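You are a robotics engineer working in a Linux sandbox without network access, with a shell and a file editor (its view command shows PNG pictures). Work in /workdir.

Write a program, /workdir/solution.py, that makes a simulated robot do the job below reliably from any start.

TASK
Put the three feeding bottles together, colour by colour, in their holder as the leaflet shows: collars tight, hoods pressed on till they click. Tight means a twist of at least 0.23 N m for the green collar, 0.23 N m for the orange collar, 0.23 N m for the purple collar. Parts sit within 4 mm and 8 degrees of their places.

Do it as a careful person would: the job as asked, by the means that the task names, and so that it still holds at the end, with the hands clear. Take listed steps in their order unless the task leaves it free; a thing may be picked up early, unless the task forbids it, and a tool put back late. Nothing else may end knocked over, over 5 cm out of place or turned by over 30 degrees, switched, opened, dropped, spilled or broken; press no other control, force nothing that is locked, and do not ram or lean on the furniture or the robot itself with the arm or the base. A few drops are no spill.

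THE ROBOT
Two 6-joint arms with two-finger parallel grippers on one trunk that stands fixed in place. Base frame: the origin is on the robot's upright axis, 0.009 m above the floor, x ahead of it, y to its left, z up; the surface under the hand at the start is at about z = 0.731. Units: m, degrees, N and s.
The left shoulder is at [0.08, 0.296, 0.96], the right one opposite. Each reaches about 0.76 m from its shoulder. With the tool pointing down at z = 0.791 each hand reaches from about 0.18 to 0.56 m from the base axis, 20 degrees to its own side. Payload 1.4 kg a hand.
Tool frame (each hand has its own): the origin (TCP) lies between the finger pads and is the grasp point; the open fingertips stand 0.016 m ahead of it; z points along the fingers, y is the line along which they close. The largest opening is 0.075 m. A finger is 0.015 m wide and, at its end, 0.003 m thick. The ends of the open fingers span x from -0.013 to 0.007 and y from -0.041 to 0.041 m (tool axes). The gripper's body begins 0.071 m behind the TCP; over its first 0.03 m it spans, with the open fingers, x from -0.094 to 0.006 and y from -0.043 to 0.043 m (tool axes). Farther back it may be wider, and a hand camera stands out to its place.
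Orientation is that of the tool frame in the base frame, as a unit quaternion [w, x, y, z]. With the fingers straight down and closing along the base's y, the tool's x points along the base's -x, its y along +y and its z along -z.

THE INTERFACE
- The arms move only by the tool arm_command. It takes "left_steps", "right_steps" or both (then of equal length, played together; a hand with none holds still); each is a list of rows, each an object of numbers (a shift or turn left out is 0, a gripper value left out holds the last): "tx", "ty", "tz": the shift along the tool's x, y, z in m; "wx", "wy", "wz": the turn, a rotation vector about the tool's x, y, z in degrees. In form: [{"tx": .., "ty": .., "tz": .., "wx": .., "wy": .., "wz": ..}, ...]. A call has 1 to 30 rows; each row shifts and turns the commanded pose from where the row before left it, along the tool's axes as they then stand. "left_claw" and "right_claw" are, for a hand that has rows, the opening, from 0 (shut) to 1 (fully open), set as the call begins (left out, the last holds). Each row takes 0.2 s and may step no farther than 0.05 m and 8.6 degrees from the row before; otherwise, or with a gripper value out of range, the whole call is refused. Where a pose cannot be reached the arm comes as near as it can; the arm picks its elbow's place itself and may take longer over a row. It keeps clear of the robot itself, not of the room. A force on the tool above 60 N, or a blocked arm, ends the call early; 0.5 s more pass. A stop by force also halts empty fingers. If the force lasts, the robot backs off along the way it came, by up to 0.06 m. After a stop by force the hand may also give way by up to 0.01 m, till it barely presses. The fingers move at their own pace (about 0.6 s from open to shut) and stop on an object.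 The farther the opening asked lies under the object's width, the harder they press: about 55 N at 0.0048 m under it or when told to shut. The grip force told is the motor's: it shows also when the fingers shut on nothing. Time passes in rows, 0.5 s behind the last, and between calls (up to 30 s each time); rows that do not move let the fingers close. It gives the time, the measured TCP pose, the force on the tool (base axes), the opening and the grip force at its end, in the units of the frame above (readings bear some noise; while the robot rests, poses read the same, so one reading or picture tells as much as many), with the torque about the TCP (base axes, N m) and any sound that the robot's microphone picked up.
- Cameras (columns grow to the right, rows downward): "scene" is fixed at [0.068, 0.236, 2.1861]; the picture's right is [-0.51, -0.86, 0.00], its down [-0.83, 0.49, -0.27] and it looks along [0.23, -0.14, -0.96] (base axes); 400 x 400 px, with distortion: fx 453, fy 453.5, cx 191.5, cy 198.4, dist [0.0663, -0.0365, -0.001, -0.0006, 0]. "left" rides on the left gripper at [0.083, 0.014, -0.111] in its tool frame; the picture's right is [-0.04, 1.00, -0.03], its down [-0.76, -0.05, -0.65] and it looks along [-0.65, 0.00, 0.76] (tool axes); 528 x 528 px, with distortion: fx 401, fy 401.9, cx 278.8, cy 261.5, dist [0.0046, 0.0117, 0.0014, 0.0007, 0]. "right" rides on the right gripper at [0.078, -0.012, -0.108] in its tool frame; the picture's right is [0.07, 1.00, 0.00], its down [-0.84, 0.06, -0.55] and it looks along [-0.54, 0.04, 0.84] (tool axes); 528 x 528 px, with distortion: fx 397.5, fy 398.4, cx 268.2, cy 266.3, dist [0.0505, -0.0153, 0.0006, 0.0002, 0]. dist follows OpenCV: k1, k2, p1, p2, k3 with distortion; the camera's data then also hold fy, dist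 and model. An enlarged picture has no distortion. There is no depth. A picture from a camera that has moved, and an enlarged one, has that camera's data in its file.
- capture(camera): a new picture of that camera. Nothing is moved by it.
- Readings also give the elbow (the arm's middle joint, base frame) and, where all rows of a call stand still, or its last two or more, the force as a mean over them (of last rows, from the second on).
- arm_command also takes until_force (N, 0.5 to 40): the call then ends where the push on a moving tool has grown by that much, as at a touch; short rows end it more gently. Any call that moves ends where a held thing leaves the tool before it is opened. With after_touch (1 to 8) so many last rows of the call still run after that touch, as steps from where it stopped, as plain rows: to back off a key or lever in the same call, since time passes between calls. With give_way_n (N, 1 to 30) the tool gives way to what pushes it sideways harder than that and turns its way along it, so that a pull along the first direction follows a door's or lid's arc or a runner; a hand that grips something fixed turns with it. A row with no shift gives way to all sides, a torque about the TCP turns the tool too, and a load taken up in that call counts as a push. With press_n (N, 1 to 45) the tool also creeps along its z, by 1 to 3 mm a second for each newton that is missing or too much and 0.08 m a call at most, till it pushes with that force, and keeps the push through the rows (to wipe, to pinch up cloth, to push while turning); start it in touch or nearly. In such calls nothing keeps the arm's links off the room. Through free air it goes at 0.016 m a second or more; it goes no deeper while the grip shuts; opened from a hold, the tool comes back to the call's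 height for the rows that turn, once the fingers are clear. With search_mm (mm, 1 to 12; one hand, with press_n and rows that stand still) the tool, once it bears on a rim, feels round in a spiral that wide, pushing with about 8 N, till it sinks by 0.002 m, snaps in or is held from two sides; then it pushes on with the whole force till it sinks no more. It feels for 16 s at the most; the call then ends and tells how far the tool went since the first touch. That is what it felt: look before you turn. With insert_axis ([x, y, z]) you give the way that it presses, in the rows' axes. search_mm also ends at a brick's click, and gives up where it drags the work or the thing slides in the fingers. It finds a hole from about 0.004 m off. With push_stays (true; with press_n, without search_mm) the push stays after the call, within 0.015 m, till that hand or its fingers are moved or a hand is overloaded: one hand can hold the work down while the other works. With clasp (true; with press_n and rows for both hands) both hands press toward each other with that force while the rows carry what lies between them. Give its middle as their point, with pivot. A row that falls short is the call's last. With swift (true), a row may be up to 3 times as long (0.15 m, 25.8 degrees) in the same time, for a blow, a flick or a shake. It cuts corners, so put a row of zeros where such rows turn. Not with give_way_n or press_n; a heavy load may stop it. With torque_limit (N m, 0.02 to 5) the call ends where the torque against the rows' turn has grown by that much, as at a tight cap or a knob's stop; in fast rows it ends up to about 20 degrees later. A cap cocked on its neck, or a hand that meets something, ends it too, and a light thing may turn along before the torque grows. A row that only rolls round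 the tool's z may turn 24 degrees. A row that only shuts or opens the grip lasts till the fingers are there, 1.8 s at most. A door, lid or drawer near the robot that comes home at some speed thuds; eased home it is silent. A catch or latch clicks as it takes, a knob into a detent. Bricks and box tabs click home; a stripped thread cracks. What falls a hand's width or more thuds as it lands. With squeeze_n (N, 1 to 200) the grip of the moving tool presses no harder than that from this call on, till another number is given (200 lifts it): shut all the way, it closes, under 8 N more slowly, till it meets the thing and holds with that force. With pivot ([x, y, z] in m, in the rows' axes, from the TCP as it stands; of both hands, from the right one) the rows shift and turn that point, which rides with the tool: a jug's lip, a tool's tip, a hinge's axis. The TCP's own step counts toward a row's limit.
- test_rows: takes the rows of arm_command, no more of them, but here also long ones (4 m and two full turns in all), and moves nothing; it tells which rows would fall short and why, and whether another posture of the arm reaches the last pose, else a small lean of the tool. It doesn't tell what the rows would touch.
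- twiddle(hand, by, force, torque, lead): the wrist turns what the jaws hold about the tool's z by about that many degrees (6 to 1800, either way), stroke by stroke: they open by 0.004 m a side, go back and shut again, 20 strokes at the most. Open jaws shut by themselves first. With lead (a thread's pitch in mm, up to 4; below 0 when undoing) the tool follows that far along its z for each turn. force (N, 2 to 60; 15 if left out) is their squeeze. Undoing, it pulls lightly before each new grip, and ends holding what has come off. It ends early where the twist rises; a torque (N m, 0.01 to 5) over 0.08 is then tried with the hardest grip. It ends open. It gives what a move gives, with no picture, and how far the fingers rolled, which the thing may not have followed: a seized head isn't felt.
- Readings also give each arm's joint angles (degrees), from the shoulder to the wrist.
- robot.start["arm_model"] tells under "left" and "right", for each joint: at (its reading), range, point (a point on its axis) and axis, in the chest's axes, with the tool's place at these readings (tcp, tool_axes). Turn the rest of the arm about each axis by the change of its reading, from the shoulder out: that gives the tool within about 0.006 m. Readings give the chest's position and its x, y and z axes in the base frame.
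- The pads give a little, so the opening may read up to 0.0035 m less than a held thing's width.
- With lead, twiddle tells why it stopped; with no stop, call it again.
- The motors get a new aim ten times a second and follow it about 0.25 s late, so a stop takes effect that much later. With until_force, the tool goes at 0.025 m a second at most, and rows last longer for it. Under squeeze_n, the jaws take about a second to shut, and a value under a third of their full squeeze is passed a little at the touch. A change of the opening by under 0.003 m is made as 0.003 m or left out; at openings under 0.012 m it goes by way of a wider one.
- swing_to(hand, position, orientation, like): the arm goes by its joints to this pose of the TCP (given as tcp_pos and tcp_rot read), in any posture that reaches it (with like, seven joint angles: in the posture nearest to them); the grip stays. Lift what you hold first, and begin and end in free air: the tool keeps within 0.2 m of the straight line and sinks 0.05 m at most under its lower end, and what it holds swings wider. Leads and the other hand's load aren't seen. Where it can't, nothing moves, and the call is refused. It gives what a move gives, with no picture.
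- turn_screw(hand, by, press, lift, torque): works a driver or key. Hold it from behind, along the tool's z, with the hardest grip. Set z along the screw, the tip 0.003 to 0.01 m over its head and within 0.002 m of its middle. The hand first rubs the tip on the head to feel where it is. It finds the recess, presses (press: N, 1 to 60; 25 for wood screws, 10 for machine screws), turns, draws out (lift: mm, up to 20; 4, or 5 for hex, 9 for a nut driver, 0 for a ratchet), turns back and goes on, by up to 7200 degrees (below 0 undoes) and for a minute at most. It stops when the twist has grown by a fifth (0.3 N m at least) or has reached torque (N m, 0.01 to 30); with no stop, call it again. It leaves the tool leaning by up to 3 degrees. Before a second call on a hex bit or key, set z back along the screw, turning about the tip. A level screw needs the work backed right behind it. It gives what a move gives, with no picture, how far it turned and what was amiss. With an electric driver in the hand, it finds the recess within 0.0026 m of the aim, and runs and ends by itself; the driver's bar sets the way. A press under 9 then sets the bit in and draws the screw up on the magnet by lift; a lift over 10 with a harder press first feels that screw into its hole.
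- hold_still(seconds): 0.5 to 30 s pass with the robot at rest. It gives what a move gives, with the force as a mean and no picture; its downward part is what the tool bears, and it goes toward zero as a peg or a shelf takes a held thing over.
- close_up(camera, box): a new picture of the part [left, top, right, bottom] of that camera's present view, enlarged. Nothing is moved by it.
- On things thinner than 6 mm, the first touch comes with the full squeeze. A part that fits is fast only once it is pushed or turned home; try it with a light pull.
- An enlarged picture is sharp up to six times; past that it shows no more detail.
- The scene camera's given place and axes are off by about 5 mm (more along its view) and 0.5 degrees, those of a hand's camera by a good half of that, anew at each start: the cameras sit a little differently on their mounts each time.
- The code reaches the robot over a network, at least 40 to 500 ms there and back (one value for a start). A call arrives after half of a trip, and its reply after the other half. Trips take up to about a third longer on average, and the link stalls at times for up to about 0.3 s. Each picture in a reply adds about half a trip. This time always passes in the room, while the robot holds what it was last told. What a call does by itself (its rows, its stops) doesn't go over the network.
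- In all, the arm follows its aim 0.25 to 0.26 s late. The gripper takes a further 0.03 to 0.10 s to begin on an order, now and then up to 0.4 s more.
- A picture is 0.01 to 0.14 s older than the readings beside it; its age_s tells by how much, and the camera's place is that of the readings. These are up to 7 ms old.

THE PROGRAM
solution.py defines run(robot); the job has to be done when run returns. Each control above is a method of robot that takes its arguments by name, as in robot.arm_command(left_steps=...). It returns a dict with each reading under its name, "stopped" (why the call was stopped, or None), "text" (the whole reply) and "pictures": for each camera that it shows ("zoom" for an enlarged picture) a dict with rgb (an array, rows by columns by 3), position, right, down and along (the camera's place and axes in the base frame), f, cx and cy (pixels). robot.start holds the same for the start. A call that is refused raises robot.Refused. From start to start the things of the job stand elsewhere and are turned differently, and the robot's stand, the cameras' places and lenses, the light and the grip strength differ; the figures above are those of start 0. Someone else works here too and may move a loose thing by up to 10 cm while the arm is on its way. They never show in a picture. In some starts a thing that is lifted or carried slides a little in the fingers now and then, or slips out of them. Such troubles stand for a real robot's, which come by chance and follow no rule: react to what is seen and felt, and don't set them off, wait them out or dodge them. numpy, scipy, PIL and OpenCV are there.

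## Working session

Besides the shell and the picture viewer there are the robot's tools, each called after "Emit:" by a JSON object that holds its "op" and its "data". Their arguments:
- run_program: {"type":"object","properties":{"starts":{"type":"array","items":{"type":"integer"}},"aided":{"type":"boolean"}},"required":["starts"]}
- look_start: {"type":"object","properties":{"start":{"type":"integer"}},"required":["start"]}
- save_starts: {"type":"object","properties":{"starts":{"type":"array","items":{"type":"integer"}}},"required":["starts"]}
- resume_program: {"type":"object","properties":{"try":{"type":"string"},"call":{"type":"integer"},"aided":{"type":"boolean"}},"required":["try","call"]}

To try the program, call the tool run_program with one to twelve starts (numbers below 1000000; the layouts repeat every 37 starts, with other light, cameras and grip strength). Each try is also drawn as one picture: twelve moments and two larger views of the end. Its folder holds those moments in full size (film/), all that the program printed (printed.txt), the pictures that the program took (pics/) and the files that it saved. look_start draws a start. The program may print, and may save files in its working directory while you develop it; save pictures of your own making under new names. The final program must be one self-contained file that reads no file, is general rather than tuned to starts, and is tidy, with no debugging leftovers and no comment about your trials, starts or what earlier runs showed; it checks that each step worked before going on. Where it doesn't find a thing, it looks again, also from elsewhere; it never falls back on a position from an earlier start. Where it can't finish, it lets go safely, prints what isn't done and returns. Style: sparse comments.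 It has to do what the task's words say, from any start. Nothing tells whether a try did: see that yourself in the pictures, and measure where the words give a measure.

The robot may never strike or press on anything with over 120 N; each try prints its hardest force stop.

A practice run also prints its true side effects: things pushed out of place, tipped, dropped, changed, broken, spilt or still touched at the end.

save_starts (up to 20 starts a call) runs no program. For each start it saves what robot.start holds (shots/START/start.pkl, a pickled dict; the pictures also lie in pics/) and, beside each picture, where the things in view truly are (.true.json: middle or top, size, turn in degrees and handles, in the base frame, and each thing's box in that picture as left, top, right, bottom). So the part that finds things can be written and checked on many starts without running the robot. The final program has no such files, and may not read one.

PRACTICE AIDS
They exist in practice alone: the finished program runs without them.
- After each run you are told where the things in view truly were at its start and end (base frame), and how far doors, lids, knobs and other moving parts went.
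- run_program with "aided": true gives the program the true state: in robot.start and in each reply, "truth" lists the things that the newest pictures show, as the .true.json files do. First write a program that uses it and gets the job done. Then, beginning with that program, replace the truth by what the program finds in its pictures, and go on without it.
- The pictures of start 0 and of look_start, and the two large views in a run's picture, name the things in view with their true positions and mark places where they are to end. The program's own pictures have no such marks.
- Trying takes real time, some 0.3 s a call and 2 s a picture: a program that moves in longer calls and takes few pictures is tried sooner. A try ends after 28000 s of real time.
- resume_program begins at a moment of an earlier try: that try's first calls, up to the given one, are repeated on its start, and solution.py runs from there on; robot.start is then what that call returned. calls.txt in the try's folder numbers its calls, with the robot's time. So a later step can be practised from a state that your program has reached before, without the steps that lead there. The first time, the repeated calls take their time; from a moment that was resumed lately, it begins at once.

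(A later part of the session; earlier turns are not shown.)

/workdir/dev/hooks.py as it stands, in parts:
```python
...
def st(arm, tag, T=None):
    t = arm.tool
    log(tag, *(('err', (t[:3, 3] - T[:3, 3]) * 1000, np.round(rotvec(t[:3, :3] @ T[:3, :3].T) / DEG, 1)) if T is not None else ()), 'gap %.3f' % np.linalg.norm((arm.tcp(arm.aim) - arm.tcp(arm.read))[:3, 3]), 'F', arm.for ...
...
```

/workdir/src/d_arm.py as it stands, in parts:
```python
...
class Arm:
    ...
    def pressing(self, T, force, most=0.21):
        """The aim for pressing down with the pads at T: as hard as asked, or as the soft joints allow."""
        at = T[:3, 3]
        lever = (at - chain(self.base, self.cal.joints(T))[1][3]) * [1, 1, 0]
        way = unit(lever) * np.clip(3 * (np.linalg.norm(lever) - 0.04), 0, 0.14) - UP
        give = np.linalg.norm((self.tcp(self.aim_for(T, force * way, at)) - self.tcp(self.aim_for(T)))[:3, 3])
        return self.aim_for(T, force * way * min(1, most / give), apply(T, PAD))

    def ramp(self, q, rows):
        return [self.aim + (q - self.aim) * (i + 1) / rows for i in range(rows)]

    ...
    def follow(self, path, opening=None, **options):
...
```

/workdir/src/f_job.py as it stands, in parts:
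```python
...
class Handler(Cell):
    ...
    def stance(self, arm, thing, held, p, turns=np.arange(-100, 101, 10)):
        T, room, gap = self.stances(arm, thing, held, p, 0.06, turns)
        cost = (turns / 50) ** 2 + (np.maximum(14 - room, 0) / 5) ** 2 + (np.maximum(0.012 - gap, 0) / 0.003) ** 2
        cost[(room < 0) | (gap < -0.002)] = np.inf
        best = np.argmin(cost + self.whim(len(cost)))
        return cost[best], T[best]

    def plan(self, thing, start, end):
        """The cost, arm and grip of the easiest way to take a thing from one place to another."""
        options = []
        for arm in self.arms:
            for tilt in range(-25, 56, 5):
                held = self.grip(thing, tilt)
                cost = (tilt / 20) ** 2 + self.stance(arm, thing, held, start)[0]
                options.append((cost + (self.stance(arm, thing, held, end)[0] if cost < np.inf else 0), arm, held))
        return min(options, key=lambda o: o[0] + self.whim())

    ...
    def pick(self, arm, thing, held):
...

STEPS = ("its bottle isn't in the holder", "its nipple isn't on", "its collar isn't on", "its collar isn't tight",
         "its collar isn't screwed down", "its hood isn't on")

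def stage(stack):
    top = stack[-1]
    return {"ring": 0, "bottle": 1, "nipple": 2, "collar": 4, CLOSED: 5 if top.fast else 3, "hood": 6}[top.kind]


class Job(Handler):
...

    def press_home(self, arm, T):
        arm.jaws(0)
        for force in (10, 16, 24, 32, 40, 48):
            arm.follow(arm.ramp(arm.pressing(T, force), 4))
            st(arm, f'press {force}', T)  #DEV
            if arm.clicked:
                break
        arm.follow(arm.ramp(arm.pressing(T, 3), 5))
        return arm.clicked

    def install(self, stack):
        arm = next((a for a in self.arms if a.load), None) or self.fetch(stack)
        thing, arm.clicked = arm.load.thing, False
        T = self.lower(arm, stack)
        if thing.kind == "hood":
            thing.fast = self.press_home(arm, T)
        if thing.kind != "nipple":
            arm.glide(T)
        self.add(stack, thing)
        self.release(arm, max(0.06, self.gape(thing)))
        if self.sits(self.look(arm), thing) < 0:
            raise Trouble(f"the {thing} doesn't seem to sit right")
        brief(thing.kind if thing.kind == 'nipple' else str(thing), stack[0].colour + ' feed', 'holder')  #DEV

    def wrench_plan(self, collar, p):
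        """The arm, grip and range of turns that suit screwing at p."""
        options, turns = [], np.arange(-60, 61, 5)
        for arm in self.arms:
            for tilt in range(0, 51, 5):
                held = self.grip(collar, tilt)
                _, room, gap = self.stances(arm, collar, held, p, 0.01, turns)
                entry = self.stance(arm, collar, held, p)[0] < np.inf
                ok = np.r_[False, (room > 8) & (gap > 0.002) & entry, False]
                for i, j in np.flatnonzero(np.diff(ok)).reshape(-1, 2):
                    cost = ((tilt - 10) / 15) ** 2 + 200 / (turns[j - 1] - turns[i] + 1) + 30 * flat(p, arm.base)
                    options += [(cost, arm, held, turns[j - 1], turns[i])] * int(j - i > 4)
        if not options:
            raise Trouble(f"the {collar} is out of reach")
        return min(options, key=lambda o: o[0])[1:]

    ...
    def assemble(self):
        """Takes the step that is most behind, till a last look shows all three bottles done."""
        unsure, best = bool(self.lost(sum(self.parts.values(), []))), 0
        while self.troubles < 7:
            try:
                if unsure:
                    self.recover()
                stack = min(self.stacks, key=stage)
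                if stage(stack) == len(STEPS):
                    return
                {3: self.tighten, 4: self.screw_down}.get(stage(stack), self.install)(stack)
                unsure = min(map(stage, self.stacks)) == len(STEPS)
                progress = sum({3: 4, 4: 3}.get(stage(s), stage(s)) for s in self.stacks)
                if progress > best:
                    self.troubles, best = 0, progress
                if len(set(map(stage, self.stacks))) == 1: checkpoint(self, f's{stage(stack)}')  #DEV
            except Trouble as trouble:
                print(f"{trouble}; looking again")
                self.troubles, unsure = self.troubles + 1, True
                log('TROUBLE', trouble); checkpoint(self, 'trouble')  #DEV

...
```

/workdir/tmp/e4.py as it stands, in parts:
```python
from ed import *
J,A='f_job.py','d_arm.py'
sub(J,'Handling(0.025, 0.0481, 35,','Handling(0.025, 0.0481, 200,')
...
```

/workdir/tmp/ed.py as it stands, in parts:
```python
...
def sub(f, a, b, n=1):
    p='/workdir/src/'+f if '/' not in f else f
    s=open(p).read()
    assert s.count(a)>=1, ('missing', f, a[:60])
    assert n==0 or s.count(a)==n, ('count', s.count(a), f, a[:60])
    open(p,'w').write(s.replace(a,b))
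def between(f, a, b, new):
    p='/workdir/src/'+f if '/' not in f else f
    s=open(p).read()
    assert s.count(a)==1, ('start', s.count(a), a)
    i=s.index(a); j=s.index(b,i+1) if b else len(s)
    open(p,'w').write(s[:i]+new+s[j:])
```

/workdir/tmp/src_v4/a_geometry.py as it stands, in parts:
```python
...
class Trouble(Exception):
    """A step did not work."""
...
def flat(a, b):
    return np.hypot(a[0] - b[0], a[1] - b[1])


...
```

```bash
cd /workdir; cat src/b_vision.py; ls tmp/*.py | head -80; cat tmp/toys.sh; cat L T
```

```text
# ---------------------------------------------------------------- outlines in pictures

class Shape:
    """A solid of revolution at nominal size; its profile (radius, height in mm) runs up the outside."""

    def __init__(self, profile, painted=None, creases=()):
        self.p = p = np.array(profile, float) / 1000
        self.radius, self.height = p.max(0)
        self.middle = UP * self.height / 2
        self.solid = cv2.fillPoly(np.zeros((720, 200), np.uint8), [np.int32(np.round(p * 5000 + [0, 10]))], 1)
        self.d = d = unit(np.diff(p, axis=0))
        self.n = n = d[:, ::-1] * [1, -1]
        faces = np.arange(len(d))
        self.paint = np.isin(faces, faces if painted is None else painted)
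        self.painted = np.outer((p[:-1, 1] + p[1:, 1])[self.paint] / 2, UP)
        self.crease = np.isin(faces, creases)
        self.convex = (n * np.roll(d, 1, 0)).sum(1) > 0.01
        counts = np.maximum(1, np.linalg.norm(np.diff(p, axis=0), axis=1) / 0.002).astype(int)
        self.along = np.concatenate([i + (np.arange(m) + 0.5) / m for i, m in enumerate(counts)])
        self.around = np.array([(i, a) for i in faces[1:]
                                for a in np.linspace(0, 2 * np.pi, int(p[i, 0] * 3000), endpoint=False)])

    def depth(self, R):
        """How far the lowest point lies under the middle in the attitude R."""
        return (self.p[:, 0] * np.hypot(*R[:2, 2]) - (self.p[:, 1] - self.height / 2) * R[2, 2]).max()

    def inside(self, X):
        return self.solid[np.clip(X[..., 2] * 5000 + 10.5, 0, 719).astype(int),
                          np.clip(np.hypot(X[..., 0], X[..., 1]) * 5000 + 0.5, 0, 199).astype(int)] > 0

    def blocks(self, X, D):
        return self.inside(X + np.arange(0.001, 0.08, 0.001)[:, None, None] * D).any(0)

    @staticmethod
    def spun(rz, angle):
        return np.c_[rz[:, 0] * np.cos(angle), rz[:, 0] * np.sin(angle), rz[:, 1]]

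    def points(self, at, angle):
        return self.spun(np.array([np.interp(at, np.arange(len(self.p)), v) for v in self.p.T]).T, angle)

    def outline(self, eye):
        """Visible edge points, their outward normals across the view, and which of them bound the colour."""
        rho, n = np.hypot(*eye[:2]), self.n
        k = n[:, 1] * (eye[2] - self.p[:-1, 1]) - n[:, 0] * self.p[:-1, 0]
        flank = np.repeat(self.along[(np.abs(k) < n[:, 0] * rho)[self.along.astype(int)]], 2)
        f = flank.astype(int)
        fa = np.arccos(-k[f] / n[f, 0] / rho) * (-1) ** np.arange(len(f))
        i, a = self.around[:, 0].astype(int), self.around[:, 1]
        below, above = (n[j, 0] * rho * np.cos(a) + k[j] > 0 for j in (i - 1, i))
        rim = (below != above) & self.convex[i]
        border = (below & above) * (1 * self.paint[i - 1] - self.paint[i])
        keep = rim | (border != 0) | (below & above & self.crease[i])
        paint = np.r_[self.paint[f], (rim & self.paint[i - below] | (border != 0))[keep]]
        i, border = i[keep], np.r_[0 * f, border[keep]]
        at, a = np.r_[flank, i], np.r_[fa, a[keep]] + np.arctan2(eye[1], eye[0])
        X = self.points(at, a)
        N = self.spun(np.r_[n[f], unit(n[i - 1] + n[i])], a)
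        D = unit(eye - X)
        M = unit(np.cross(D, np.r_[self.spun(self.d[f], a[:len(f)]), np.cross(UP, X[len(f):])]))
        M *= np.sign(np.where(border, M[:, 2] * border, (M * N).sum(1)))[:, None]
        shown = ~self.blocks(X + 0.0005 * N, D)
        paint &= (border != 0) | ~self.blocks(X + 0.0012 * M, -D)
        self.last = np.c_[at, a][shown]  #DEV
        return X[shown], M[shown], paint[shown]

    def skin(self, eye):
        """Points spread over the visible coloured surface, and the area that each shows."""
        at = self.along[self.paint[self.along.astype(int)]]
        at, a = np.repeat(at, 12), np.arange(12 * len(at)) * 0.53
        X, N = self.points(at, a), self.spun(self.n[at.astype(int)], a)
        area = (unit(eye - X) * N).sum(1) * np.hypot(X[:, 0], X[:, 1])
        shown = (area > 0) & ~self.blocks(X + 0.0005 * N, unit(eye - X))
        return X[shown], area[shown]


SHAPES = {
    "ring": Shape([(28, 0), (32, 0), (32, 22), (30.5, 22), (25.5, 19), (25.5, 0), (28, 0)], creases=(2, 4)),
    "bottle": Shape([(0, 0), (23.2, 0), (25, 1.8), (25, 54), (25, 71.9), (25, 73.7), (19.1, 84.2), (19.1, 100),
                     (15.9, 100), (15.9, 85), (0, 85)], painted=(3,), creases=(8,)),
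    "nipple": Shape([(0, 0), (13, 0), (13, 4), (18.5, 4), (18.5, 6), (12.8, 6), (12.8, 17), (12.2, 21), (10.5, 24.4),
                     (7.9, 26.8), (5, 27.8), (5.6, 35), (4.8, 39.8), (0, 41.4)]),
    "collar": Shape([(22, 0), (24.2, 0), (24.2, 14.4), (21.5, 14.4), (21.5, 20), (13.3, 20), (13.3, 15), (20, 15),
                     (20, 0), (22, 0)], creases=(4, 5, 8)),
    "hood": Shape([(0, 0), (24.05, 0), (24.05, 37.7), (23.7, 39.8), (22.8, 41.6), (20.5, 43.1), (10, 44.7), (0, 45.3)]),
    CLOSED: Shape([(0, 0), (23.2, 0), (25, 1.8), (25, 54), (25, 71.9), (25, 73.7), (19.1, 84.2), (19.1, 88), (24.2, 88),
                   (24.2, 102.4), (21.5, 102.4), (21.5, 108), (13, 108), (13, 113), (12.2, 117), (10.5, 120.4),
                   (7.9, 122.8), (5, 123.8), (5.6, 131), (4.8, 135.8), (0, 137.4)], painted=(3, 7, 8, 9, 10, 11),
                  creases=(11,)),
}
KEYS = {"green": (-1, 0.95, 0.05), "orange": (0.9, -0.45, -0.45), "purple": (0.3, -1.25, 0.95),
        "cream": (0.9, 0.4, -1.3)}
FINGER = np.array([(0.007, 0, 0.016), (0.007, 0.003, 0.016), (-0.007, 0, 0.016), (-0.007, 0.003, 0.016),
                   (0.008, 0, -0.06), (0.008, 0.025, -0.055), (-0.095, 0, -0.05), (-0.095, 0.025, -0.055)])
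FINGERTIP = np.array([0.007, 0.0012, 0.0145])


def keyed(rgb, colour):
    """How strongly pixels show a colour, whatever their brightness."""
    return np.log(rgb + 12) @ np.float32(KEYS[colour])


def colour_cast(rgb):
    """The tint of the whitest tenth of a picture."""
    px = np.float32(rgb[:400:3, ::3]).reshape(-1, 3)
    px = px[px.max(1) < 250]
    white = px[px.min(1) >= np.percentile(px.min(1), 90)].mean(0) / [0.95, 1, 0.99]
    return np.clip(white / white.mean(), 0.85, 1.15)


def camera_pose(pic):
    return pose(pic["position"], rot(rotvec(np.array([pic["right"], pic["down"], pic["along"]]).T)))


class Match:
    """A shape fitted to a picture: pose T in the camera frame, edge points X and their planes of sight N."""

    def __init__(self, T, X=(), N=(), w=(), quality=0.0, shown=0.0):
        self.T, self.X, self.N, self.w, self.quality, self.shown = T, X, N, w, quality, shown


class Picture:
    """A hand camera's picture. Poses here are in its frame, with lengths divided by the set's scale."""

    def __init__(self, pic, mount, opening, cast):
        self.img = np.float32(pic["rgb"] / cast)
        self.size = np.array(self.img.shape[1::-1])
        self.f = np.array([pic["f"], pic.get("fy", pic["f"])])
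        self.c = np.array([pic["cx"], pic["cy"]])
        self.dist = np.array(pic.get("dist", np.zeros(5)), float)
        self.slopes, self.warp = {}, np.eye(3)
        self.free = np.ones(self.img.shape[:2], np.uint8)
        body = [(x, y, z) for x in (0.004, -0.09) for y in (-0.06, 0.06) for z in (-0.058, -0.1)]
        for part in (body, FINGER + [0, opening / 2, 0], (FINGER + [0, opening / 2, 0]) * [1, -1, 1]):
            cv2.fillConvexPoly(self.free, cv2.convexHull(np.int32(self.project(apply(inv(mount), part)))), 0)
        self.free = cv2.erode(self.free, np.ones((9, 9), np.uint8), borderValue=0)

    def squashed(self, direction, to):
        """The same picture, for fitting a thing that is squashed along a direction."""
        picture = copy.copy(self)
        picture.warp = np.eye(3) + (to - 1) * np.outer(direction, direction)
        return picture

    def project(self, x):
        x = x @ self.warp
        u, v = np.moveaxis(x[..., :2] / np.maximum(x[..., 2:], 1e-3), -1, 0)
        k1, k2, p1, p2, k3 = self.dist
        r = np.minimum(u * u + v * v, 1.3)
        g = 1 + r * (k1 + r * (k2 + r * k3)) + 2 * np.clip(p1 * v + p2 * u, -0.01, 0.01)
        return np.stack([u * g + p2 * r, v * g + p1 * r], -1) * self.f + self.c

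    def rays(self, px):
        x = np.c_[(px - self.c) / self.f, np.ones(len(px))]
        for _ in range(4):
            x[:, :2] += (px - self.project(x)) / self.f / np.diag(self.warp)[:2]
        return unit(x)

    def at(self, image, px):
        u, v = np.clip(np.round(px), 0, self.size - 1).astype(int).T
        return image[v, u]

    def visible(self, shape, T, others=()):
        """The outline less what the fingers, the frame and other things hide, and the share that is left."""
        X, M, paint = shape.outline(inv(T)[:3, 3])
        x, m = apply(T, X), M @ T[:3, :3].T
        ok = self.open_to(x, others)
        self.last = shape.last[ok]  #DEV
        return X[ok], x[ok], m[ok], paint[ok], ok.mean() if len(ok) else 0.0

    def open_to(self, x, others):
        ok = (x[:, 2] > 0.03) & (self.at(self.free, self.project(x)) > 0)
        d, far = unit(x), np.linalg.norm(x, axis=1)
        for shape, T in others:
            c, r = apply(T, shape.middle), np.hypot(shape.radius, shape.height / 2)
            near = ok & (np.linalg.norm(np.cross(d, c), axis=1) < r)
            if near.any():
                t = np.minimum(d[near] @ c + np.arange(-r, r, 0.002)[:, None], far[near] - 0.003)
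                ok[near] = ~shape.inside(apply(inv(T), t[..., None] * d[near])).any(0)
        return ok

    def scores(self, shape, colour, T, reach, others=()):
        """How well the outline fits when shifted by up to reach steps of two pixels."""
        _, x, m, paint, shown = self.visible(shape, T, others)
        colour = colour if paint.sum() >= 12 else None
        if colour not in self.slopes:
            K = cv2.GaussianBlur(keyed(self.img, colour) if colour else np.log(self.img + 12), (0, 0), 2.5 if colour else 2)
            g = np.stack(np.gradient(np.atleast_3d(K), axis=(1, 0)), -1)[::2, ::2]
            g = np.take_along_axis(g, (g * g).sum(3, keepdims=True).argmax(2)[..., None], 2)[:, :, 0]
            g = g * self.free[::2, ::2, None] * -6
            self.slopes[colour] = np.pad(g / (np.linalg.norm(g, axis=2, keepdims=True) + 0.1),
                                         ((80, 80), (80, 80), (0, 0)))
        x, m = (x[paint][::2], m[paint][::2]) if colour else (x[::2], m[::2])
        px = self.project(x)
        total = np.zeros((2 * reach + 1,) * 2, np.float32)
        for (u, v), n in zip(np.round(px / 2).astype(int) + 80, np.float32(unit(self.project(x + 1e-4 * m) - px))):
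            across = self.slopes[colour][v - reach:v + reach + 1, u - reach:u + reach + 1] @ n
            total += (np.maximum(across, 0) if colour else 0.8 * np.abs(across)) ** 3
        return total / max(len(x), 20) * min(1, shown / 0.6)

    def shift(self, x, by):
        """The turn about the camera that shifts the point x in the picture."""
        return pose(R=rot(swing(unit(x), self.rays(self.project(x)[None] + by)[0])))

    def peaks(self, shape, colour, T, reach, others=(), count=1):
        S = self.scores(shape, colour, T, reach, others)
        for _ in range(count):
            _, score, _, where = cv2.minMaxLoc(S)
            cv2.circle(S, where, 8, 0, -1)
            c = apply(T, shape.middle)
            yield score, pose(apply(self.shift(c, 2 * (np.array(where) - reach)), c) - c) @ T

    def edges(self, shape, colour, T, reach, others):
        """For each outline point, the best edge within reach pixels across it."""
        X, x, m, paint, shown = self.visible(shape, T, others)
        if len(X) < 12:
            return None
        px, tangent = self.project(x), unit(np.cross(m, x))
        t = unit(self.project(x + 1e-4 * tangent) - px)
        n = t[:, ::-1] * [-1, 1]
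        k = np.arange(-reach - 4, reach + 4.1, 0.5)
        line = px[:, None] + k[:, None] * n[:, None]
        rgb = sum(cv2.remap(self.img, np.float32(line + j * t[:, None]), None, cv2.INTER_LINEAR,
                            borderMode=cv2.BORDER_REPLICATE) for j in (-1, 0, 1)) / 3
        slope = gaussian_filter1d(rgb, 1.5, axis=1, order=1)
        G = 2 * np.linalg.norm(slope, axis=2)
        W = G / (G + 5)
        clear = (G > 1.7) & (np.linalg.norm(slope / (rgb + 25), axis=2) > 0.015)
        if colour and paint.sum() >= 12:
            K = uniform_filter1d(keyed(rgb, colour), 3, axis=1)
            inner, outer = np.roll(K, 4, 1), np.roll(K, -4, 1)
            own = max(np.median(K[paint].max(1)), 0.2)
            W[paint] *= (np.clip((inner - outer) / 0.2, 0, 1) * np.clip((inner / own - 0.3) / 0.25, 0, 1))[paint]
            clear = W > 0.15
        W *= (G >= np.roll(G, 1, 1)) & (G > np.roll(G, -1, 1)) & (np.abs(k) <= reach)
        i, j = np.arange(len(W)), np.argmax(W * np.exp(-0.5 * (k / reach) ** 2), 1).clip(1, len(k) - 2)
        a, b, c = G[i, j - 1], G[i, j], G[i, j + 1]
        found = k[j] + np.clip(0.25 * (c - a) / np.maximum(2 * b - a - c, 1e-3), -0.5, 0.5)
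        N = unit(np.cross(self.rays(px + found[:, None] * n), tangent))
        return X, N, W[i, j], clear[i, j] & (W[i, j] > 0), paint, shown

    def misses(self, match, T):
        """Pixel misses of a match's edges at the pose T, and their slopes by shift and turn."""
        x = match.X @ T[:3, :3].T
        per = self.f[0] / np.linalg.norm(x + T[:3, 3], axis=1)
        return (match.N * (x + T[:3, 3])).sum(1) * per, np.c_[match.N, np.cross(x, match.N)] * per[:, None]

    def trace(self, shape, colour, T, others, lean, reaches):
        """Draws the pose onto the edges (of a colour, or any); lean is how far the given axis may be off."""
        axis = T[:3, 2]
        for reach in reaches:
            found = self.edges(shape, colour, T, reach, others)
            if found is None:
                return Match(T)
            X, N, strength, clear, paint, shown = found
            match = Match(T, X, N, shown=shown)
            match.idx = self.last  #DEV
            for _ in range(4):
                r, J = self.misses(match, T)
                match.w = strength ** 2 / (1 + (r / (0.3 * reach)) ** 2) ** 2
                H, g = normal_equations(J, r, match.w)
                H += np.diag([1e4] * 3 + [lean ** -2] * 3)
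                H[3:, 3:] += 1e8 * np.outer(T[:3, 2], T[:3, 2])
                g[3:] += swing(axis, T[:3, 2]) / lean ** 2
                step = -np.linalg.solve(H, g)
                match.T = T = pose(T[:3, 3] + step[:3], rot(step[3:]) @ T[:3, :3])
        good = clear & (np.abs(self.misses(match, T)[0]) < 1.2)
        match.quality = np.average(good, weights=1 + paint) ** (1 if colour and paint.sum() >= 12 else 2)
        match.good = good  #DEV
        return match

    def coloured(self, shape, colour, T, others):
        """The share of a shape's coloured surface that shows the colour."""
        skin, area = shape.skin(inv(T)[:3, 3])
        ok = self.open_to(apply(T, skin), others)
        if ok.sum() < 8:
            return 1.0
        K = keyed(self.at(self.img, self.project(apply(T, skin[ok]))), colour)
        return np.average(K > 0.35 * max(np.percentile(K, 70), 0.2 if colour == "cream" else 0.4), weights=area[ok])

    def fit(self, shape, colour, T, others=(), lean=0.01, reaches=(6, 4, 2.5, 2)):
        """A match by the edges of the colour or, before a ground of like colour, by plain edges."""
        best = Match(T, quality=-1)
        for key in dict.fromkeys((colour, None)):
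            match = self.trace(shape, key, T, others, lean, reaches)
            match.quality *= self.coloured(shape, colour, match.T, others) if colour else 1
            best = max(best, match, key=lambda m: m.quality)
            if best.quality > 0.75:
                break
        return best

    def find(self, shape, colour, T, reach, others=(), lean=0.01):
        """The best match within reach pixels of a pose."""
        guesses = [T] + [G for key in dict.fromkeys((colour, None))
                         for _, G in self.peaks(shape, key, T, min(int(reach / 2), 78), others, 2)]
        return max((self.fit(shape, colour, G, others, lean) for G in guesses),
                   key=lambda m: m.quality * min(1, m.shown / 0.4))

    def fingertips(self, mount, opening):
        """The shift of the camera on its mount that the two fingertips show, and how surely."""
        dark = np.log(cv2.GaussianBlur(self.img, (0, 0), 0.7).max(2) + 15)
        rays, sure, half = [], [], opening / 2 + FINGERTIP[1]
        for side in (1, -1):
            corners = np.array([(0, 0, 0), (0, -1.2, 0), (0, 1.2, 0), (0, 4, -14), (-12, 3, -14), (-12, -1.2, 0)])
            px = self.project(apply(inv(mount), (FINGERTIP + [0, opening / 2, 0] + corners / 1000) * [1, side, 1]))
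            hull = cv2.convexHull(np.int32((px - px[0] + [14.5, 9.5]) * 8))
            mask = cv2.resize(cv2.fillConvexPoly(np.ones((192, 232), np.float32), hull, 0), (29, 24),
                              interpolation=cv2.INTER_AREA)
            patch = cv2.getRectSubPix(dark, (89, 84), (px[0, 0], px[0, 1] + 2.5))
            S = cv2.matchTemplate(patch, cv2.GaussianBlur(mask, (0, 0), 1), cv2.TM_CCOEFF_NORMED)
            _, score, _, where = cv2.minMaxLoc(cv2.resize(S, None, fx=5, fy=5, interpolation=cv2.INTER_CUBIC))
            rays.append(mount[:3, :3] @ self.rays(px[:1] - 30 + (np.array(where) - 2) / 5)[0])
            sure.append(score)
        far = np.linalg.lstsq(np.c_[rays[0], -rays[1]], [0, 2 * half, 0], rcond=None)[0]
        return FINGERTIP * [1, 0, 1] - mount[:3, 3] - far @ rays / 2, min(sure)


def normal_equations(J, r, w):
    """Of a weighted edge fit, allowing for a blur that swells or shrinks the whole outline a little."""
    mean, total = w @ J, w.sum() + 1 / 0.25 ** 2
    return J.T @ (J * w[:, None]) - np.outer(mean, mean) / total, J.T @ (w * r) - mean * (w @ r) / total


tmp/an_body.py
tmp/an_body2.py
tmp/an_body3.py
tmp/e1.py
tmp/e2.py
tmp/e3.py
tmp/e4.py
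tmp/e5.py
tmp/e6.py
tmp/ed.py
tmp/x.py
tmp/x_body.py
tmp/x_hood.py
tmp/x_hood2.py
tmp/x_hood3.py
tmp/x_hood4.py
tmp/x_hood5.py
#!/bin/bash
# each line of stdin: args
xargs -P2 -L1 bash -c 'env $( [ "$1" = LOOSE ] && echo LOOSE=60 ) timeout 900 python3 dev/toy.py $0 $( [ "$1" = LOOSE ] || echo "$@" ) 2>&1 | grep -v ": done" | tail -6 | cut -c1-220'
#!/bin/bash
cut -c1-260 /workdir/runs/$1/log.txt | sed "s/  */ /g; s/'//g; s/name: //; s/centre: //; s/\[ /[/g; s/ \]/]/g"
#!/bin/bash
# ./T run from to
./L $1 | awk -v a=$2 -v b=$3 '{n=substr($1,2)+0} n>=a && n<=b' | grep -v "${4:-settle}" | cut -c1-${W:-190}
```

```bash
cd /workdir; cat tmp/x.py; cat tmp/ed.py; cat dev/toy.py; ls runs
```

```text
def experiment(robot):
    job = restore('/workdir/runs/026_start7/ck_143_bottle.pkl')
    arm, eye = job.left, job.right
    follow, park = arm.follow, job.park
    for stack in job.stacks:
        job.park = park; arm.follow = follow
        job.fetch(stack, 'nipple')
        mouth = stack[1].p + UP * 0.105
        job.visit(eye, mouth, 0.4, 25, 25)
        job.park = lambda a: None
        view = job.look(eye)
        u, v = view.picture.project(apply(inv(view.camera), mouth))
        def spy(path, *a, **k):
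            r = follow(path, *a, **k)
            if np.linalg.norm(arm.tool[:3, 3] - mouth) < 0.09:
                robot.close_up(camera='right', box=[int(u - 36), int(v - 36), int(u + 36), int(v + 36)])
                log('spy', len(path), ((arm.tool @ arm.load.T)[:3, 3] - job.seat(stack, 'nipple')) * 1000 if arm.load else None, arm.opening, arm.force)
                log([(x['name'][:3], x['centre'], x['tilt']) for x in _R.truth if flat(x['centre'], mouth) < 0.03 and 'holder' not in x['name']])
            return r
        arm.follow = spy
        job.install(stack, 'nipple')
import sys
def sub(f, a, b, n=1):
    p='/workdir/src/'+f if '/' not in f else f
    s=open(p).read()
    assert s.count(a)>=1, ('missing', f, a[:60])
    assert n==0 or s.count(a)==n, ('count', s.count(a), f, a[:60])
    open(p,'w').write(s.replace(a,b))
def between(f, a, b, new):
    p='/workdir/src/'+f if '/' not in f else f
    s=open(p).read()
    assert s.count(a)==1, ('start', s.count(a), a)
    i=s.index(a); j=s.index(b,i+1) if b else len(s)
    open(p,'w').write(s[:i]+new+s[j:])
"""toy.py layout [event ...]   events: slip:kind:how(up|lie|inv)[:n]  move:kind  move:holder:nloads  slide:kind"""
import os; os.environ['OMP_NUM_THREADS']=os.environ['OPENBLAS_NUM_THREADS']='1'
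import sys,json,pickle,time,numpy as np,types
lay=int(sys.argv[1]); events=[e.split(':') for e in sys.argv[2:]]
d=f'/workdir/runs/toy{lay}'; os.makedirs(d,exist_ok=True); os.chdir(d)
S=types.ModuleType('sol'); sys.modules['sol']=S; exec(compile(open('/workdir/solution.py').read(),'/workdir/solution.py','exec'),S.__dict__)
S.checkpoint=lambda c,t: S.log('CHECKPOINT',t)
from sol import pose,rot,inv,apply,unit,UP,DEG,SHAPES,COLOURS,KINDS,chain,inverse,jacobian,rotvec,Rotation,flat,swing,turned,cv2,PAD
cv2.setNumThreads(0)
rng=np.random.default_rng(lay)
RGB={'green':(40,160,80),'orange':(230,120,30),'purple':(110,60,170),'cream':(225,205,150)}
class P:
    def __init__(s,kind,colour,T): s.kind,s.colour,s.T,s.shape,s.turn,s.on=kind,colour,T,SHAPES[kind],0,None
class Toy:
    class Refused(Exception): pass
    def __init__(t):
        t.start=st=pickle.load(open(f'/workdir/shots/{lay%37}/start.pkl','rb')); t.clock=0
        L={(x['name'],round(x['centre'][1],2)):x for f in('scene','left','right') for x in json.load(open(f'/workdir/shots/{lay%37}/pics/000_{f}.true.json'))['things']}.values()
        h=[x for x in L if 'holder' in x['name']][0]; t.s=s=h['size'][0]/.232; t.z=h['foot_top_z'][0]+.004; a=np.radians(h['yaw']); t.P=[]
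        for k,c in zip((-1,0,1),COLOURS): t.P.append(P('ring',c,pose(np.r_[np.array(h['centre'][:2])+k*.078*s*np.array([np.cos(a),np.sin(a)]),t.z+.0043*s])))
        for x in L:
            n=x['name'].split()
            if n[-1] in KINDS: t.P.append(P(n[-1],n[0].replace('silicone','cream'),pose(np.r_[x['centre'][:2],t.z])))
        for kind in KINDS:
            have=[p for p in t.P if p.kind==kind]
            for c in (['cream']*(3-len(have)) if kind=='nipple' else set(COLOURS)-{p.colour for p in have}):
                m=np.mean([p.T[:3,3] for p in have],0)
                q=min((q for q in m+rng.normal(size=(300,3))*[.03,.08,0] if all(flat(q,p.T[:3,3])>.07 for p in t.P)),key=lambda q:flat(q,m)); t.P.append(P(kind,c,pose(q)))
        t.trays=[np.mean([p.T[:3,3] for p in t.P if p.kind in ks],0) for ks in(KINDS[:2],KINDS[2:])]
        t.A={}
        for n in('left','right'):
            a=S.Arm(t,n); t.A[n]=types.SimpleNamespace(base=a.base,q=a.read,cmd=a.sent,mount=a.cal.given_mount,off=rng.normal(size=6)*[.7,.7,1,2,2,2]*DEG,open=.075,held=None,F=np.zeros(6),n=n)
        t.picks={k:0 for k in KINDS+(S.CLOSED,)}
    def tool(t,a,q=None): return chain(a.base,(a.q if q is None else q)+a.off)[0]
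    def floor(t,x): return t.z if min(flat(x,c) for c in t.trays)<.17 else t.z-.004*t.s
    def support(t,p):
        x=p.T[:3,3]; b=[b for b in t.P if b is not p and b.kind in(['ring'] if 'bottle' in p.kind else ['bottle',S.CLOSED]) and flat(b.T[:3,3],x)<.012]
        if b and p.T[2,2]>.9: return b[0].T[2,3]+(S.HOW[p.kind].seat-.0055*min(p.turn,500)/500*(p.kind=='collar'))*t.s,b[0]
        return t.floor(x)+(p.shape.depth(p.T[:3,:3])-p.T[2,2]*p.shape.height/2)*t.s,None
    def reply(t,text='',stopped=None):
        r={'text':text,'stopped':stopped,'pictures':{},'clock':round(t.clock,1)}
        for n,a in t.A.items():
            T=chain(a.base,a.q)[0]; x,y,z,w=Rotation.from_matrix(T[:3,:3]).as_quat()
            r.update({n+'_tcp_pos':T[:3,3],n+'_tcp_rot':[w,x,y,z],n+'_gripper_width':a.open,n+'_force':a.F[:3],n+'_moment':a.F[3:],n+'_finger_force':0})
        return r
    def test_rows(t,**k): return t.reply()
    def hold_still(t,**k): return t.reply()
    def swing_to(t,hand,**k): a=t.A[hand]; a.cmd=chain(a.base,a.q)[0]; return t.reply()
    def event(t,*key):
        for e in events:
            if tuple(e[:2])==key and (len(e)<4 or t.picks[key[1]]>=int(e[3])): events.remove(e); return e
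    def free(t,p,x,far):
        return next(q for q in (x+rng.uniform(-1,1,3)*[far,far,0]*(1+i/100) for i in range(999)) if all(flat(q,o.T[:3,3])>(.07 if p.kind!='bottle' else .09) for o in t.P if o is not p))
    def rest(t,p):
        c=apply(p.T,p.shape.middle*t.s); ax=p.T[:3,2]; tilt=np.arccos(np.clip(ax[2],-1,1))/DEG
        to=0 if tilt<{'bottle':26,S.CLOSED:20,'hood':42,'nipple':48,'collar':62}[p.kind] else 113 if p.kind=='nipple' else 90 if tilt<135 else 180
        R=rot(swing(ax,unit(ax*[1,1,0])*np.sin(to*DEG)+UP*np.cos(to*DEG)))@p.T[:3,:3]; z0=p.T[2,3]-t.support(p)[0]
        p.T=pose(c-R@p.shape.middle*t.s,R); p.T[2,3],b=t.support(p); p.on=b
        if b: S.log('TOY seated',p.kind,flat(p.T[:3,3],b.T[:3,3])*1000,z0*1000,p.turn); p.T[:2,3]=b.T[:2,3]
        else: S.log('TOY rest',p.kind,tilt,to,z0*1000)
    def arm_command(t,**k):
        n='left' if 'left_steps' in k else 'right'; a=t.A[n]; text=''; assert 0<len(k[n+'_steps'])<=30
        if n+'_claw' in k:
            want=k[n+'_claw']*.075; T=t.tool(a)
            o=t.A['left' if n=='right' else 'right']
            if a.held and want>a.open:
                if o.held is not a.held: t.rest(a.held)
                else: o.H=inv(t.tool(o))@o.held.T
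                a.held=None
            if not a.held:
                for p in t.P[::-1]:
                    x=apply(inv(p.T)@T,PAD)/t.s; w=2*max([r for r in np.arange(0,.03,.0002) for dz in(-.005,0,.005) if p.shape.inside(np.array([r,0,x[2]+dz]))],default=0)*t.s
                    if p.kind!='ring' and np.hypot(*x[:2])<.012 and want<w<a.open+.002: a.held,want=p,w*(.8 if p.kind=='nipple' else 1); y=apply(inv(T),apply(p.T,UP*x[2]*t.s))[1]
                if a.held:
                    a.H=inv(T)@a.held.T; a.H[1,3]-=y; t.picks[a.held.kind]+=1; a.rows=0
                a.open=want
        qs=[inverse(a.base,a.cmd)]
        for row in k[n+'_steps']:
            v=np.array([row[c] for c in('tx','ty','tz','wx','wy','wz')]); lim=3 if k.get('swift') else 1
            if np.linalg.norm(v[:3])>.05*lim or np.linalg.norm(v[3:])>8.6*lim: raise t.Refused('long row')
            a.cmd=a.cmd@pose(v[:3],rot(v[3:]*DEG)); qs.append(inverse(a.base,a.cmd))
        for q in [(x+2*y+z)/4 for x,y,z in zip(qs[1:],qs[2:],qs[3:])]+qs[-1:]:
            a.q=q; t.clock+=.2; a.F=np.zeros(6); p=a.held
            o=t.A['left' if n=='right' else 'right']
            if p and o.held is p:
                ax=p.T[:3,2]; X=t.tool(a)@a.H; d=-rotvec(X[:3,:3]@p.T[:3,:3].T)@ax/DEG; go=np.clip(d,0,530-p.turn); p.turn+=go; a.H=a.H@pose(R=rot(UP*go*DEG))
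                a.F[3:]=ax*.13*(d-go); o.F=-a.F
                if d>go: a.q=inverse(a.base,turned(t.tool(a),ax*(d-go)*DEG,X[:3,3]))-a.off
            elif p:
                old=p.T; z,b=t.support(p); f=0; at=(t.tool(a)@a.H)[:3,3]
                if at[2]<z:
                    for _ in range(8):
                        T=t.tool(a); X=T@a.H; J=jacobian(a.base,a.q+a.off); J[:3]+=np.cross(J[3:].T,X[:3,3]-T[:3,3]).T
                        e=np.r_[(b.T[:2,3] if b else old[:2,3])-X[:2,3],z-X[2,3],swing(X[:3,2],UP)[:2]]; J=J[:5]
                        if not b: e,J=e[2:3],J[2:3]
                        f=np.linalg.solve(J/S.STIFFNESS@J.T,e+J@(a.q-q)); a.q=q+J.T@f/S.STIFFNESS
                    a.F[2]=f[2] if b else f[0]
                p.T=t.tool(a)@a.H
                if b and p.kind=='collar' and a.F[2]>6:
                    p.turn=min(500,p.turn-rotvec(p.T[:3,:3]@old[:3,:3].T)[2]/DEG); a.F[5]=.008*a.F[2] if p.turn>497 else .03
                if b and p.kind=='hood' and a.F[2]>12 and not p.turn: text='heard: snap'; p.turn=1e-9
                a.rows+=p.T[2,3]>z+.01
                if a.rows>25:
                    if t.event('slide',p.kind): a.H=turned(a.H,np.array([0,.15,0]),PAD)@pose([.002,0,-.004])
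                    e=t.event('slip',p.kind)
                    if e:
                        R=rot(UP*rng.uniform(0,7))@rot([0,{'up':0,'lie':95,'inv':180}[e[2]]*DEG,0]); p.T=pose(t.free(p,p.T[:3,3],.04)-R@p.shape.middle,R); t.rest(p); a.held=None; a.open=0
                        return t.reply('the held thing left the tool','the held thing left the tool')
            T=t.tool(a); B=S.hand_balls(a.open); X=apply(T,B[:,:3])
            for o in t.P:
                if o is p or np.linalg.norm(o.T[:3,3]-T[:3,3])>.3: continue
                x=apply(inv(o.T),X)/t.s
                if o.shape.inside(x).any(): S.log('TOY HIT',n,o.colour,o.kind); t.hits=getattr(t,'hits',0)+1
                if o.kind!='ring' and not o.on and np.linalg.norm(apply(o.T,UP*o.shape.height)-T[:3,3])<.09 and t.event('move',o.kind): o.T=pose(t.free(o,o.T[:3,3],.07)); t.rest(o)
            for e in events:
                if e[:2]==['move','holder'] and sum(t.picks.values())>int(e[2]):
                    events.remove(e); M=pose([-.06,.01,0])@turned(np.eye(4),UP*.15,t.P[1].T[:3,3])
                    for o in t.P:
                        if o.kind=='ring' or o.on and o is not p: o.T=M@o.T
        t.clock+=.7
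        return t.reply(text)
    def capture(t,camera):
        a=t.A[camera]; pic=dict(t.start['pictures'][camera]); C=chain(a.base,a.q)[0]@a.mount
        pic.update(position=C[:3,3],right=C[:3,0],down=C[:3,1],along=C[:3,2]); Pc=S.Picture(pic,a.mount,a.open,1); V=inv(t.tool(a)@a.mount)
        img=np.full((1056,1056,3),(180,190,188),np.uint8); Q=[]
        for p in t.P:
            if np.abs(Pc.project(apply(V,p.T[:3,3]))-264).max()>600: continue
            pr=p.shape.p; m=np.maximum(1,np.linalg.norm(np.diff(pr,axis=0),axis=1)//.006).astype(int); at=np.r_[np.concatenate([i+np.arange(k)/k for i,k in enumerate(m)]),len(m)]
            an=np.linspace(0,2*np.pi,33); G=p.shape.points(np.repeat(at,33),np.tile(an,len(at))).reshape(len(at),33,3)*t.s; G=apply(p.T,G)
            if a.held is p and p.kind=='nipple': G=apply(t.tool(a),apply(inv(t.tool(a)),G)*[1,.8,1])
            G=apply(V,G); q=np.stack([G[:-1,:-1],G[:-1,1:],G[1:,1:],G[1:,:-1]],2).reshape(-1,4,3); N=unit(np.cross(q[:,2]-q[:,0],q[:,3]-q[:,1])); c=q.mean(1)
            col=np.where(np.repeat(p.shape.paint[at[:-1].astype(int)],32)[:,None],RGB[p.colour],(150,150,155))*(.75+.25*(N@V[:3,2]))[:,None]
            for i in np.flatnonzero(((N*c).sum(1)<0)&(q[:,:,2].min(1)>.02)): Q.append((-np.linalg.norm(c[i]),q[i],col[i]))
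        for sd in(1,-1): Q.append((-.13,apply(inv(a.mount),(S.FINGER+[0,a.open/2,0])*[1,sd,1]),np.array([30,30,30])))
        Q.sort(key=lambda x:x[0]); px=np.int32((Pc.project(np.vstack([q for _,q,_ in Q]))*2+.5)*16); i=0
        for _,q,col in Q: cv2.fillConvexPoly(img,cv2.convexHull(px[i:i+len(q)]),col.tolist(),8,4); i+=len(q)
        pic['rgb']=np.uint8(np.clip(cv2.GaussianBlur(cv2.resize(img,(528,528),interpolation=cv2.INTER_AREA),(0,0),.7)+rng.normal(size=(528,528,1)),0,255))
        if os.environ.get('PICS'): cv2.imwrite(f'{S._R.n:04d}.png',pic['rgb'][...,::-1])
        return {'text':'','stopped':None,'pictures':{camera:pic}}
if not hasattr(S,'log'): S.log=lambda *a: None
_log=S.log
def log(*a):
    if a and a[0]=='closed':
        b=[p for p in t.P if p.kind=='bottle' and p.colour==a[1]][0]; top=[p for p in t.P if p.on is b]; assert len(top)==2
        b.kind,b.shape,b.turn=S.CLOSED,SHAPES[S.CLOSED],max(p.turn for p in top)-float(os.environ.get('LOOSE',0)); t.P=[p for p in t.P if p not in top]
    _log(*a)
S.log=log
t=Toy(); t0=time.time(); S.run(t)
ok=all(p.on and (p.kind=='nipple' or p.on.colour==p.colour) and p.kind in(S.CLOSED,'hood') and (p.kind!=S.CLOSED or p.turn>529) and (p.kind!='hood' or p.turn>0) for p in t.P[3:])
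print('toy',sys.argv[1:],'OK' if ok else 'FAILED','hits',getattr(t,'hits',0),'clock',round(t.clock),'real',round(time.time()-t0),'unused',events)
002_start1
004_start5
005_start5
006_start5
007_start12
007_start3
007_start7
008_start12
009_start12
009_start19
009_start34
010_start12
010_start36
010_start7
011_start12
012_start12
013_start12
014_start12
015_start12
016_start12
016_start7
017_start12
018_start12
019_start12
020_start12
021_start12
022_start12
023_start12
024_start0
024_start12
024_start19
024_start20
024_start36
024_start7
025_start0
025_start10
025_start12
025_start19
025_start20
025_start36
025_start7
025_start9
026_start0
026_start12
026_start19
026_start20
026_start36
026_start7
027_start36
028_start36
029_start7
030_start7
031_start0
031_start18
031_start19
031_start20
031_start28
031_start7
032_start28
033_start7
034_start7
035_start7
036_start7
037_start7
038_start7
039_start7
toy0
toy10
toy12
toy19
toy20
toy23
toy28
toy36
toy5
toy7
toy9
```

```bash
cd /workdir; grep -l "left the tool" runs/0*/log.txt; for f in $(grep -l "left the tool" runs/0*/log.txt); do echo == $f; grep -B4 -A5 "left the tool" $f | cut -c1-200 | head -12; done
```

```text
runs/024_start12/log.txt
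runs/031_start18/log.txt
runs/031_start19/log.txt
runs/038_start7/log.txt
== runs/024_start12/log.txt
[110 229.7] view pb:0.91/0.2 [ 0.01  0.05  0.01 -0.04 -0.01  0.  ]
[112 237.6] settle [0.659 0.243 0.074] [ 0.05  0.16  0.26 -0.03 -0.28 -0.09]
[113 239.6] shut 0.0408 gap 0.002 F [-0.1  0.4  2.1] M [-0.02 -0.03  0.01] open 40.0 31.9
[114 239.6]    T bottle [0.412, 0.402] z0.746 yaw99.0 tilt1 
[115 242.3] >> arm_command stopped in row 6 (left hand): the held thing left the tool; the commanded pose is now the measured one ['stopped in row 6 (left hand): the held thing left the tool; the comm
[116 243.3] TROUBLE the left arm was stopped (stopped in row 6 (left hand): the held thing left the tool; the commanded pose is now the measured one)
[116 243.3] CHECKPOINT trouble
[116 243.3] hover left purple bottle [ 0.445 -0.045  0.751] 0.0 [-40.9  46.4  69.1  43.2   1.1  -0.9]
[117 243.3] tight route -0.0043
[120 253.0] view oh:0.75/0.2 pc:0.88/0.2 ph:0.58/0.2 gh:0.60!0.5 [-0.06 -0.01  0.01 -0.01  0.   -0.04]
[120 253.0]    T bottle [0.409, 0.4] z0.746 yaw98.0 tilt0 
== runs/031_start18/log.txt
[191 443.1] hover left nipple [0.523 0.241 0.743] 0.0 [-6.8 43.9 95.4 16.4 -1.6 -1.8]
[197 459.8] view cn:0.98/0.3 cn:0.95/0.3 [-0.07 -0.07 -0.01  0.02 -0.03 -0.03]
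[199 468.1] settle [ 3.29 -0.09  2.51] [ 0.09 -0.24  0.2  -0.07 -0.18 -0.08]
[200 471.1] settle [ 0.06  0.56 -1.02] [ 0.07  0.49  0.14 -0.01  0.02  0.09]
[201 473.6] >> arm_command stopped in row 2 (left hand): the held thing left the tool; the commanded pose is now the measured one ['stopped in row 2 (left hand): the held thing left the tool; the comm
[202 475.2] TROUBLE the left arm was stopped (stopped in row 2 (left hand): the held thing left the tool; the commanded pose is now the measured one)
[202 475.2] CHECKPOINT trouble
[211 492.4] view cn:0.80/0.2 gr:0.79!0.6 gb:0.77/0.2 or:0.86!0.3 ob:0.91/0.2 [-0.13 -0.04 -0.02 -0.01 -0.07 -0.01]
[211 492.4] misfit green bottle 0.8984 0.8392 [0.033 0.287 0.364] [ 0.243 -0.347  0.   ]
[214 495.5] view gr:0.78!0.6 gb:0.78/0.2 or:0.95!0.6 ob:0.91/0.2 pr:0.78!0.5 pb:0.86/0.2 [0.15 0.07 0.03 0.02 0.02 0.  ]
[214 495.5] misfit orange bottle 0.916 0.8392 [0.021 0.221 0.146] [ 0.153 -0.31   0.   ]
--
== runs/031_start19/log.txt
[354 831.3] settle [ 2.3  -0.16  1.17] [ 0.04  0.15 -0.02 -0.03 -0.14  0.05]
[355 834.3] settle [-2.42 -0.1  -1.89] [-0.06  0.57  0.52 -0.25  0.08  0.04]
[356 837.3] settle [-2.7  -1.04 -1.55] [-0.17  0.36  1.06 -0.65  0.04  0.02]
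[357 840.4] settle [-0.816 -0.026 -0.8  ] [-0.04  0.59  0.37 -0.19 -0.05  0.08]
[358 843.0] >> arm_command stopped in row 2 (left hand): the held thing left the tool; the commanded pose is now the measured one ['stopped in row 2 (left hand): the held thing left the tool; the comm
[359 844.6] TROUBLE the left arm was stopped (stopped in row 2 (left hand): the held thing left the tool; the commanded pose is now the measured one)
[359 844.6] CHECKPOINT trouble
[368 862.6] view gr:0.79!0.5 gb:0.77/0.5 or:0.85!0.1 ob:0.88/0.6 [-0.23 -0.25  0.09  0.55  0.05 -0.05]
[368 862.6] misfit green bottle 0.9627 0.8464 [-0.11  0.01  1.59] [-0.077  0.069  0.   ]
[371 865.6] view gr:0.82!0.6 gb:0.82/0.3 or:0.92!0.5 ob:0.94/0.3 pr:0.65!0.1 pb:0.78/0.3 [ 0.03 -0.14  0.09  0.44  0.12 -0.03]
[371 865.6] misfit orange bottle 0.947 0.8536 [-0.026  0.103  0.92 ] [-0.023 -0.038  0.   ]
--
== runs/038_start7/log.txt
[237 0] hover right purple hood [ 0.356 -0.038  0.75 ] 0.0 [40.4 39.5 97.7 34.8  2.3  3.5]
[241 552.0] >> arm_command stopped in row 1 (right hand): the held thing left the tool; the commanded pose is now the measured one ['stopped in row 1 (right hand): the held thing left the tool; the co
[243 554.0] Traceback (most recent call last):
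  File "solution.py", line 1933, in run
    try: (experiment if 'experiment' in globals() else _run)(_R)
         ~~~~~~~~~~~~~~~~~~~~~~~~~~~~~~~~~~~~~~~~~~~~~~~~~~~^^^^
  File "solution.py", line 1942, in experiment
```

```bash
cd /workdir; rm -rf tmp/src_v5; cp -r src tmp/src_v5; cd tmp; cat > e7.py <<'EOF'
from ed import *
f='f_job.py'
between(f,'    def press_home(self, arm, T):','    def install(self, stack):','''    def press_home(self, arm, T):
        """Presses a hood down harder and harder till it clicks; what the arm can't keep up, it gives as a shove."""
        for force in (10, 16, 24, 32, 40, 48):
            if not arm.clicked:
                arm.follow(arm.ramp(arm.pressing(T, force), 4))
                st(arm, f'press {force}', T)  #DEV
        for most in (0.26, 0.3, 0.34, 0.38):
            if not arm.clicked and arm.opening > 0.04:
                with suppress(Trouble):
                    arm.follow(arm.ramp(arm.pressing(T, 48), 5))
                    half, full = arm.ramp(arm.pressing(T, 65, most), 2)
                    arm.follow([half, full, full, half, arm.aim])
                st(arm, f'shove {most}', T)  #DEV
        arm.follow(arm.ramp(arm.pressing(T, 3), 5))
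        return arm.clicked

''')
sub(f,'''         "its collar isn't screwed down", "its hood isn't on")''','''         "its collar isn't screwed down", "its hood isn't on", "its hood hasn't clicked")''')
sub(f,'''STEPS = ("its bottle isn't in the holder", "its nipple isn't on", "its collar isn't on", "its collar isn't tight",
         "its collar isn't screwed down", ''','''STEPS = ("its bottle isn't in the holder", "its nipple isn't on", "its collar isn't on", "its collar isn't tight",
         "its collar isn't screwed down", ''')
sub(f,'''CLOSED: 5 if top.fast else 3, "hood": 6}[top.kind]''','''CLOSED: 3 + 2 * top.fast, "hood": 6 + top.fast}[top.kind]''')
sub(f,'''    def wrench_plan(self, collar, p):''','''    def refit(self, stack):
        """Takes off a hood that hasn't clicked, and puts it on again with the nearer arm, which presses harder."""
        hood = stack[-1]
        _, arm, held = self.plan(hood, hood.p, hood.p, 100)
        self.pick(arm, hood, held)
        self.install(stack)
        if not hood.fast:
            raise Trouble(f"the {hood} doesn't click")

    def wrench_plan(self, collar, p):''')
sub(f,'''    def plan(self, thing, start, end):''','''    def plan(self, thing, start, end, per_metre=0):''')
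sub(f,'''                cost = (tilt / 20) ** 2 + self.stance(arm, thing, held, start)[0]
''','''                cost = (tilt / 20) ** 2 + self.stance(arm, thing, held, start)[0] + per_metre * flat(end, arm.base)
''')
EOF
python3 e7.py; cd ..; ./build.sh dev; printf '%s\n' "28 LOOSE" "19" | tmp/toys.sh
```

```text
toy ['28'] OK hits 0 clock 1386 real 79 unused []
toy ['19'] OK hits 0 clock 1542 real 98 unused []
```

```bash
cd /workdir/tmp; cat > e7.py <<'EOF'
from ed import *
f='f_job.py'
sub(f,'{3: self.tighten, 4: self.screw_down}','{3: self.tighten, 4: self.screw_down, 6: self.refit}')
EOF
python3 e7.py; cd ..; ./build.sh dev
```

```text
(no output)
```

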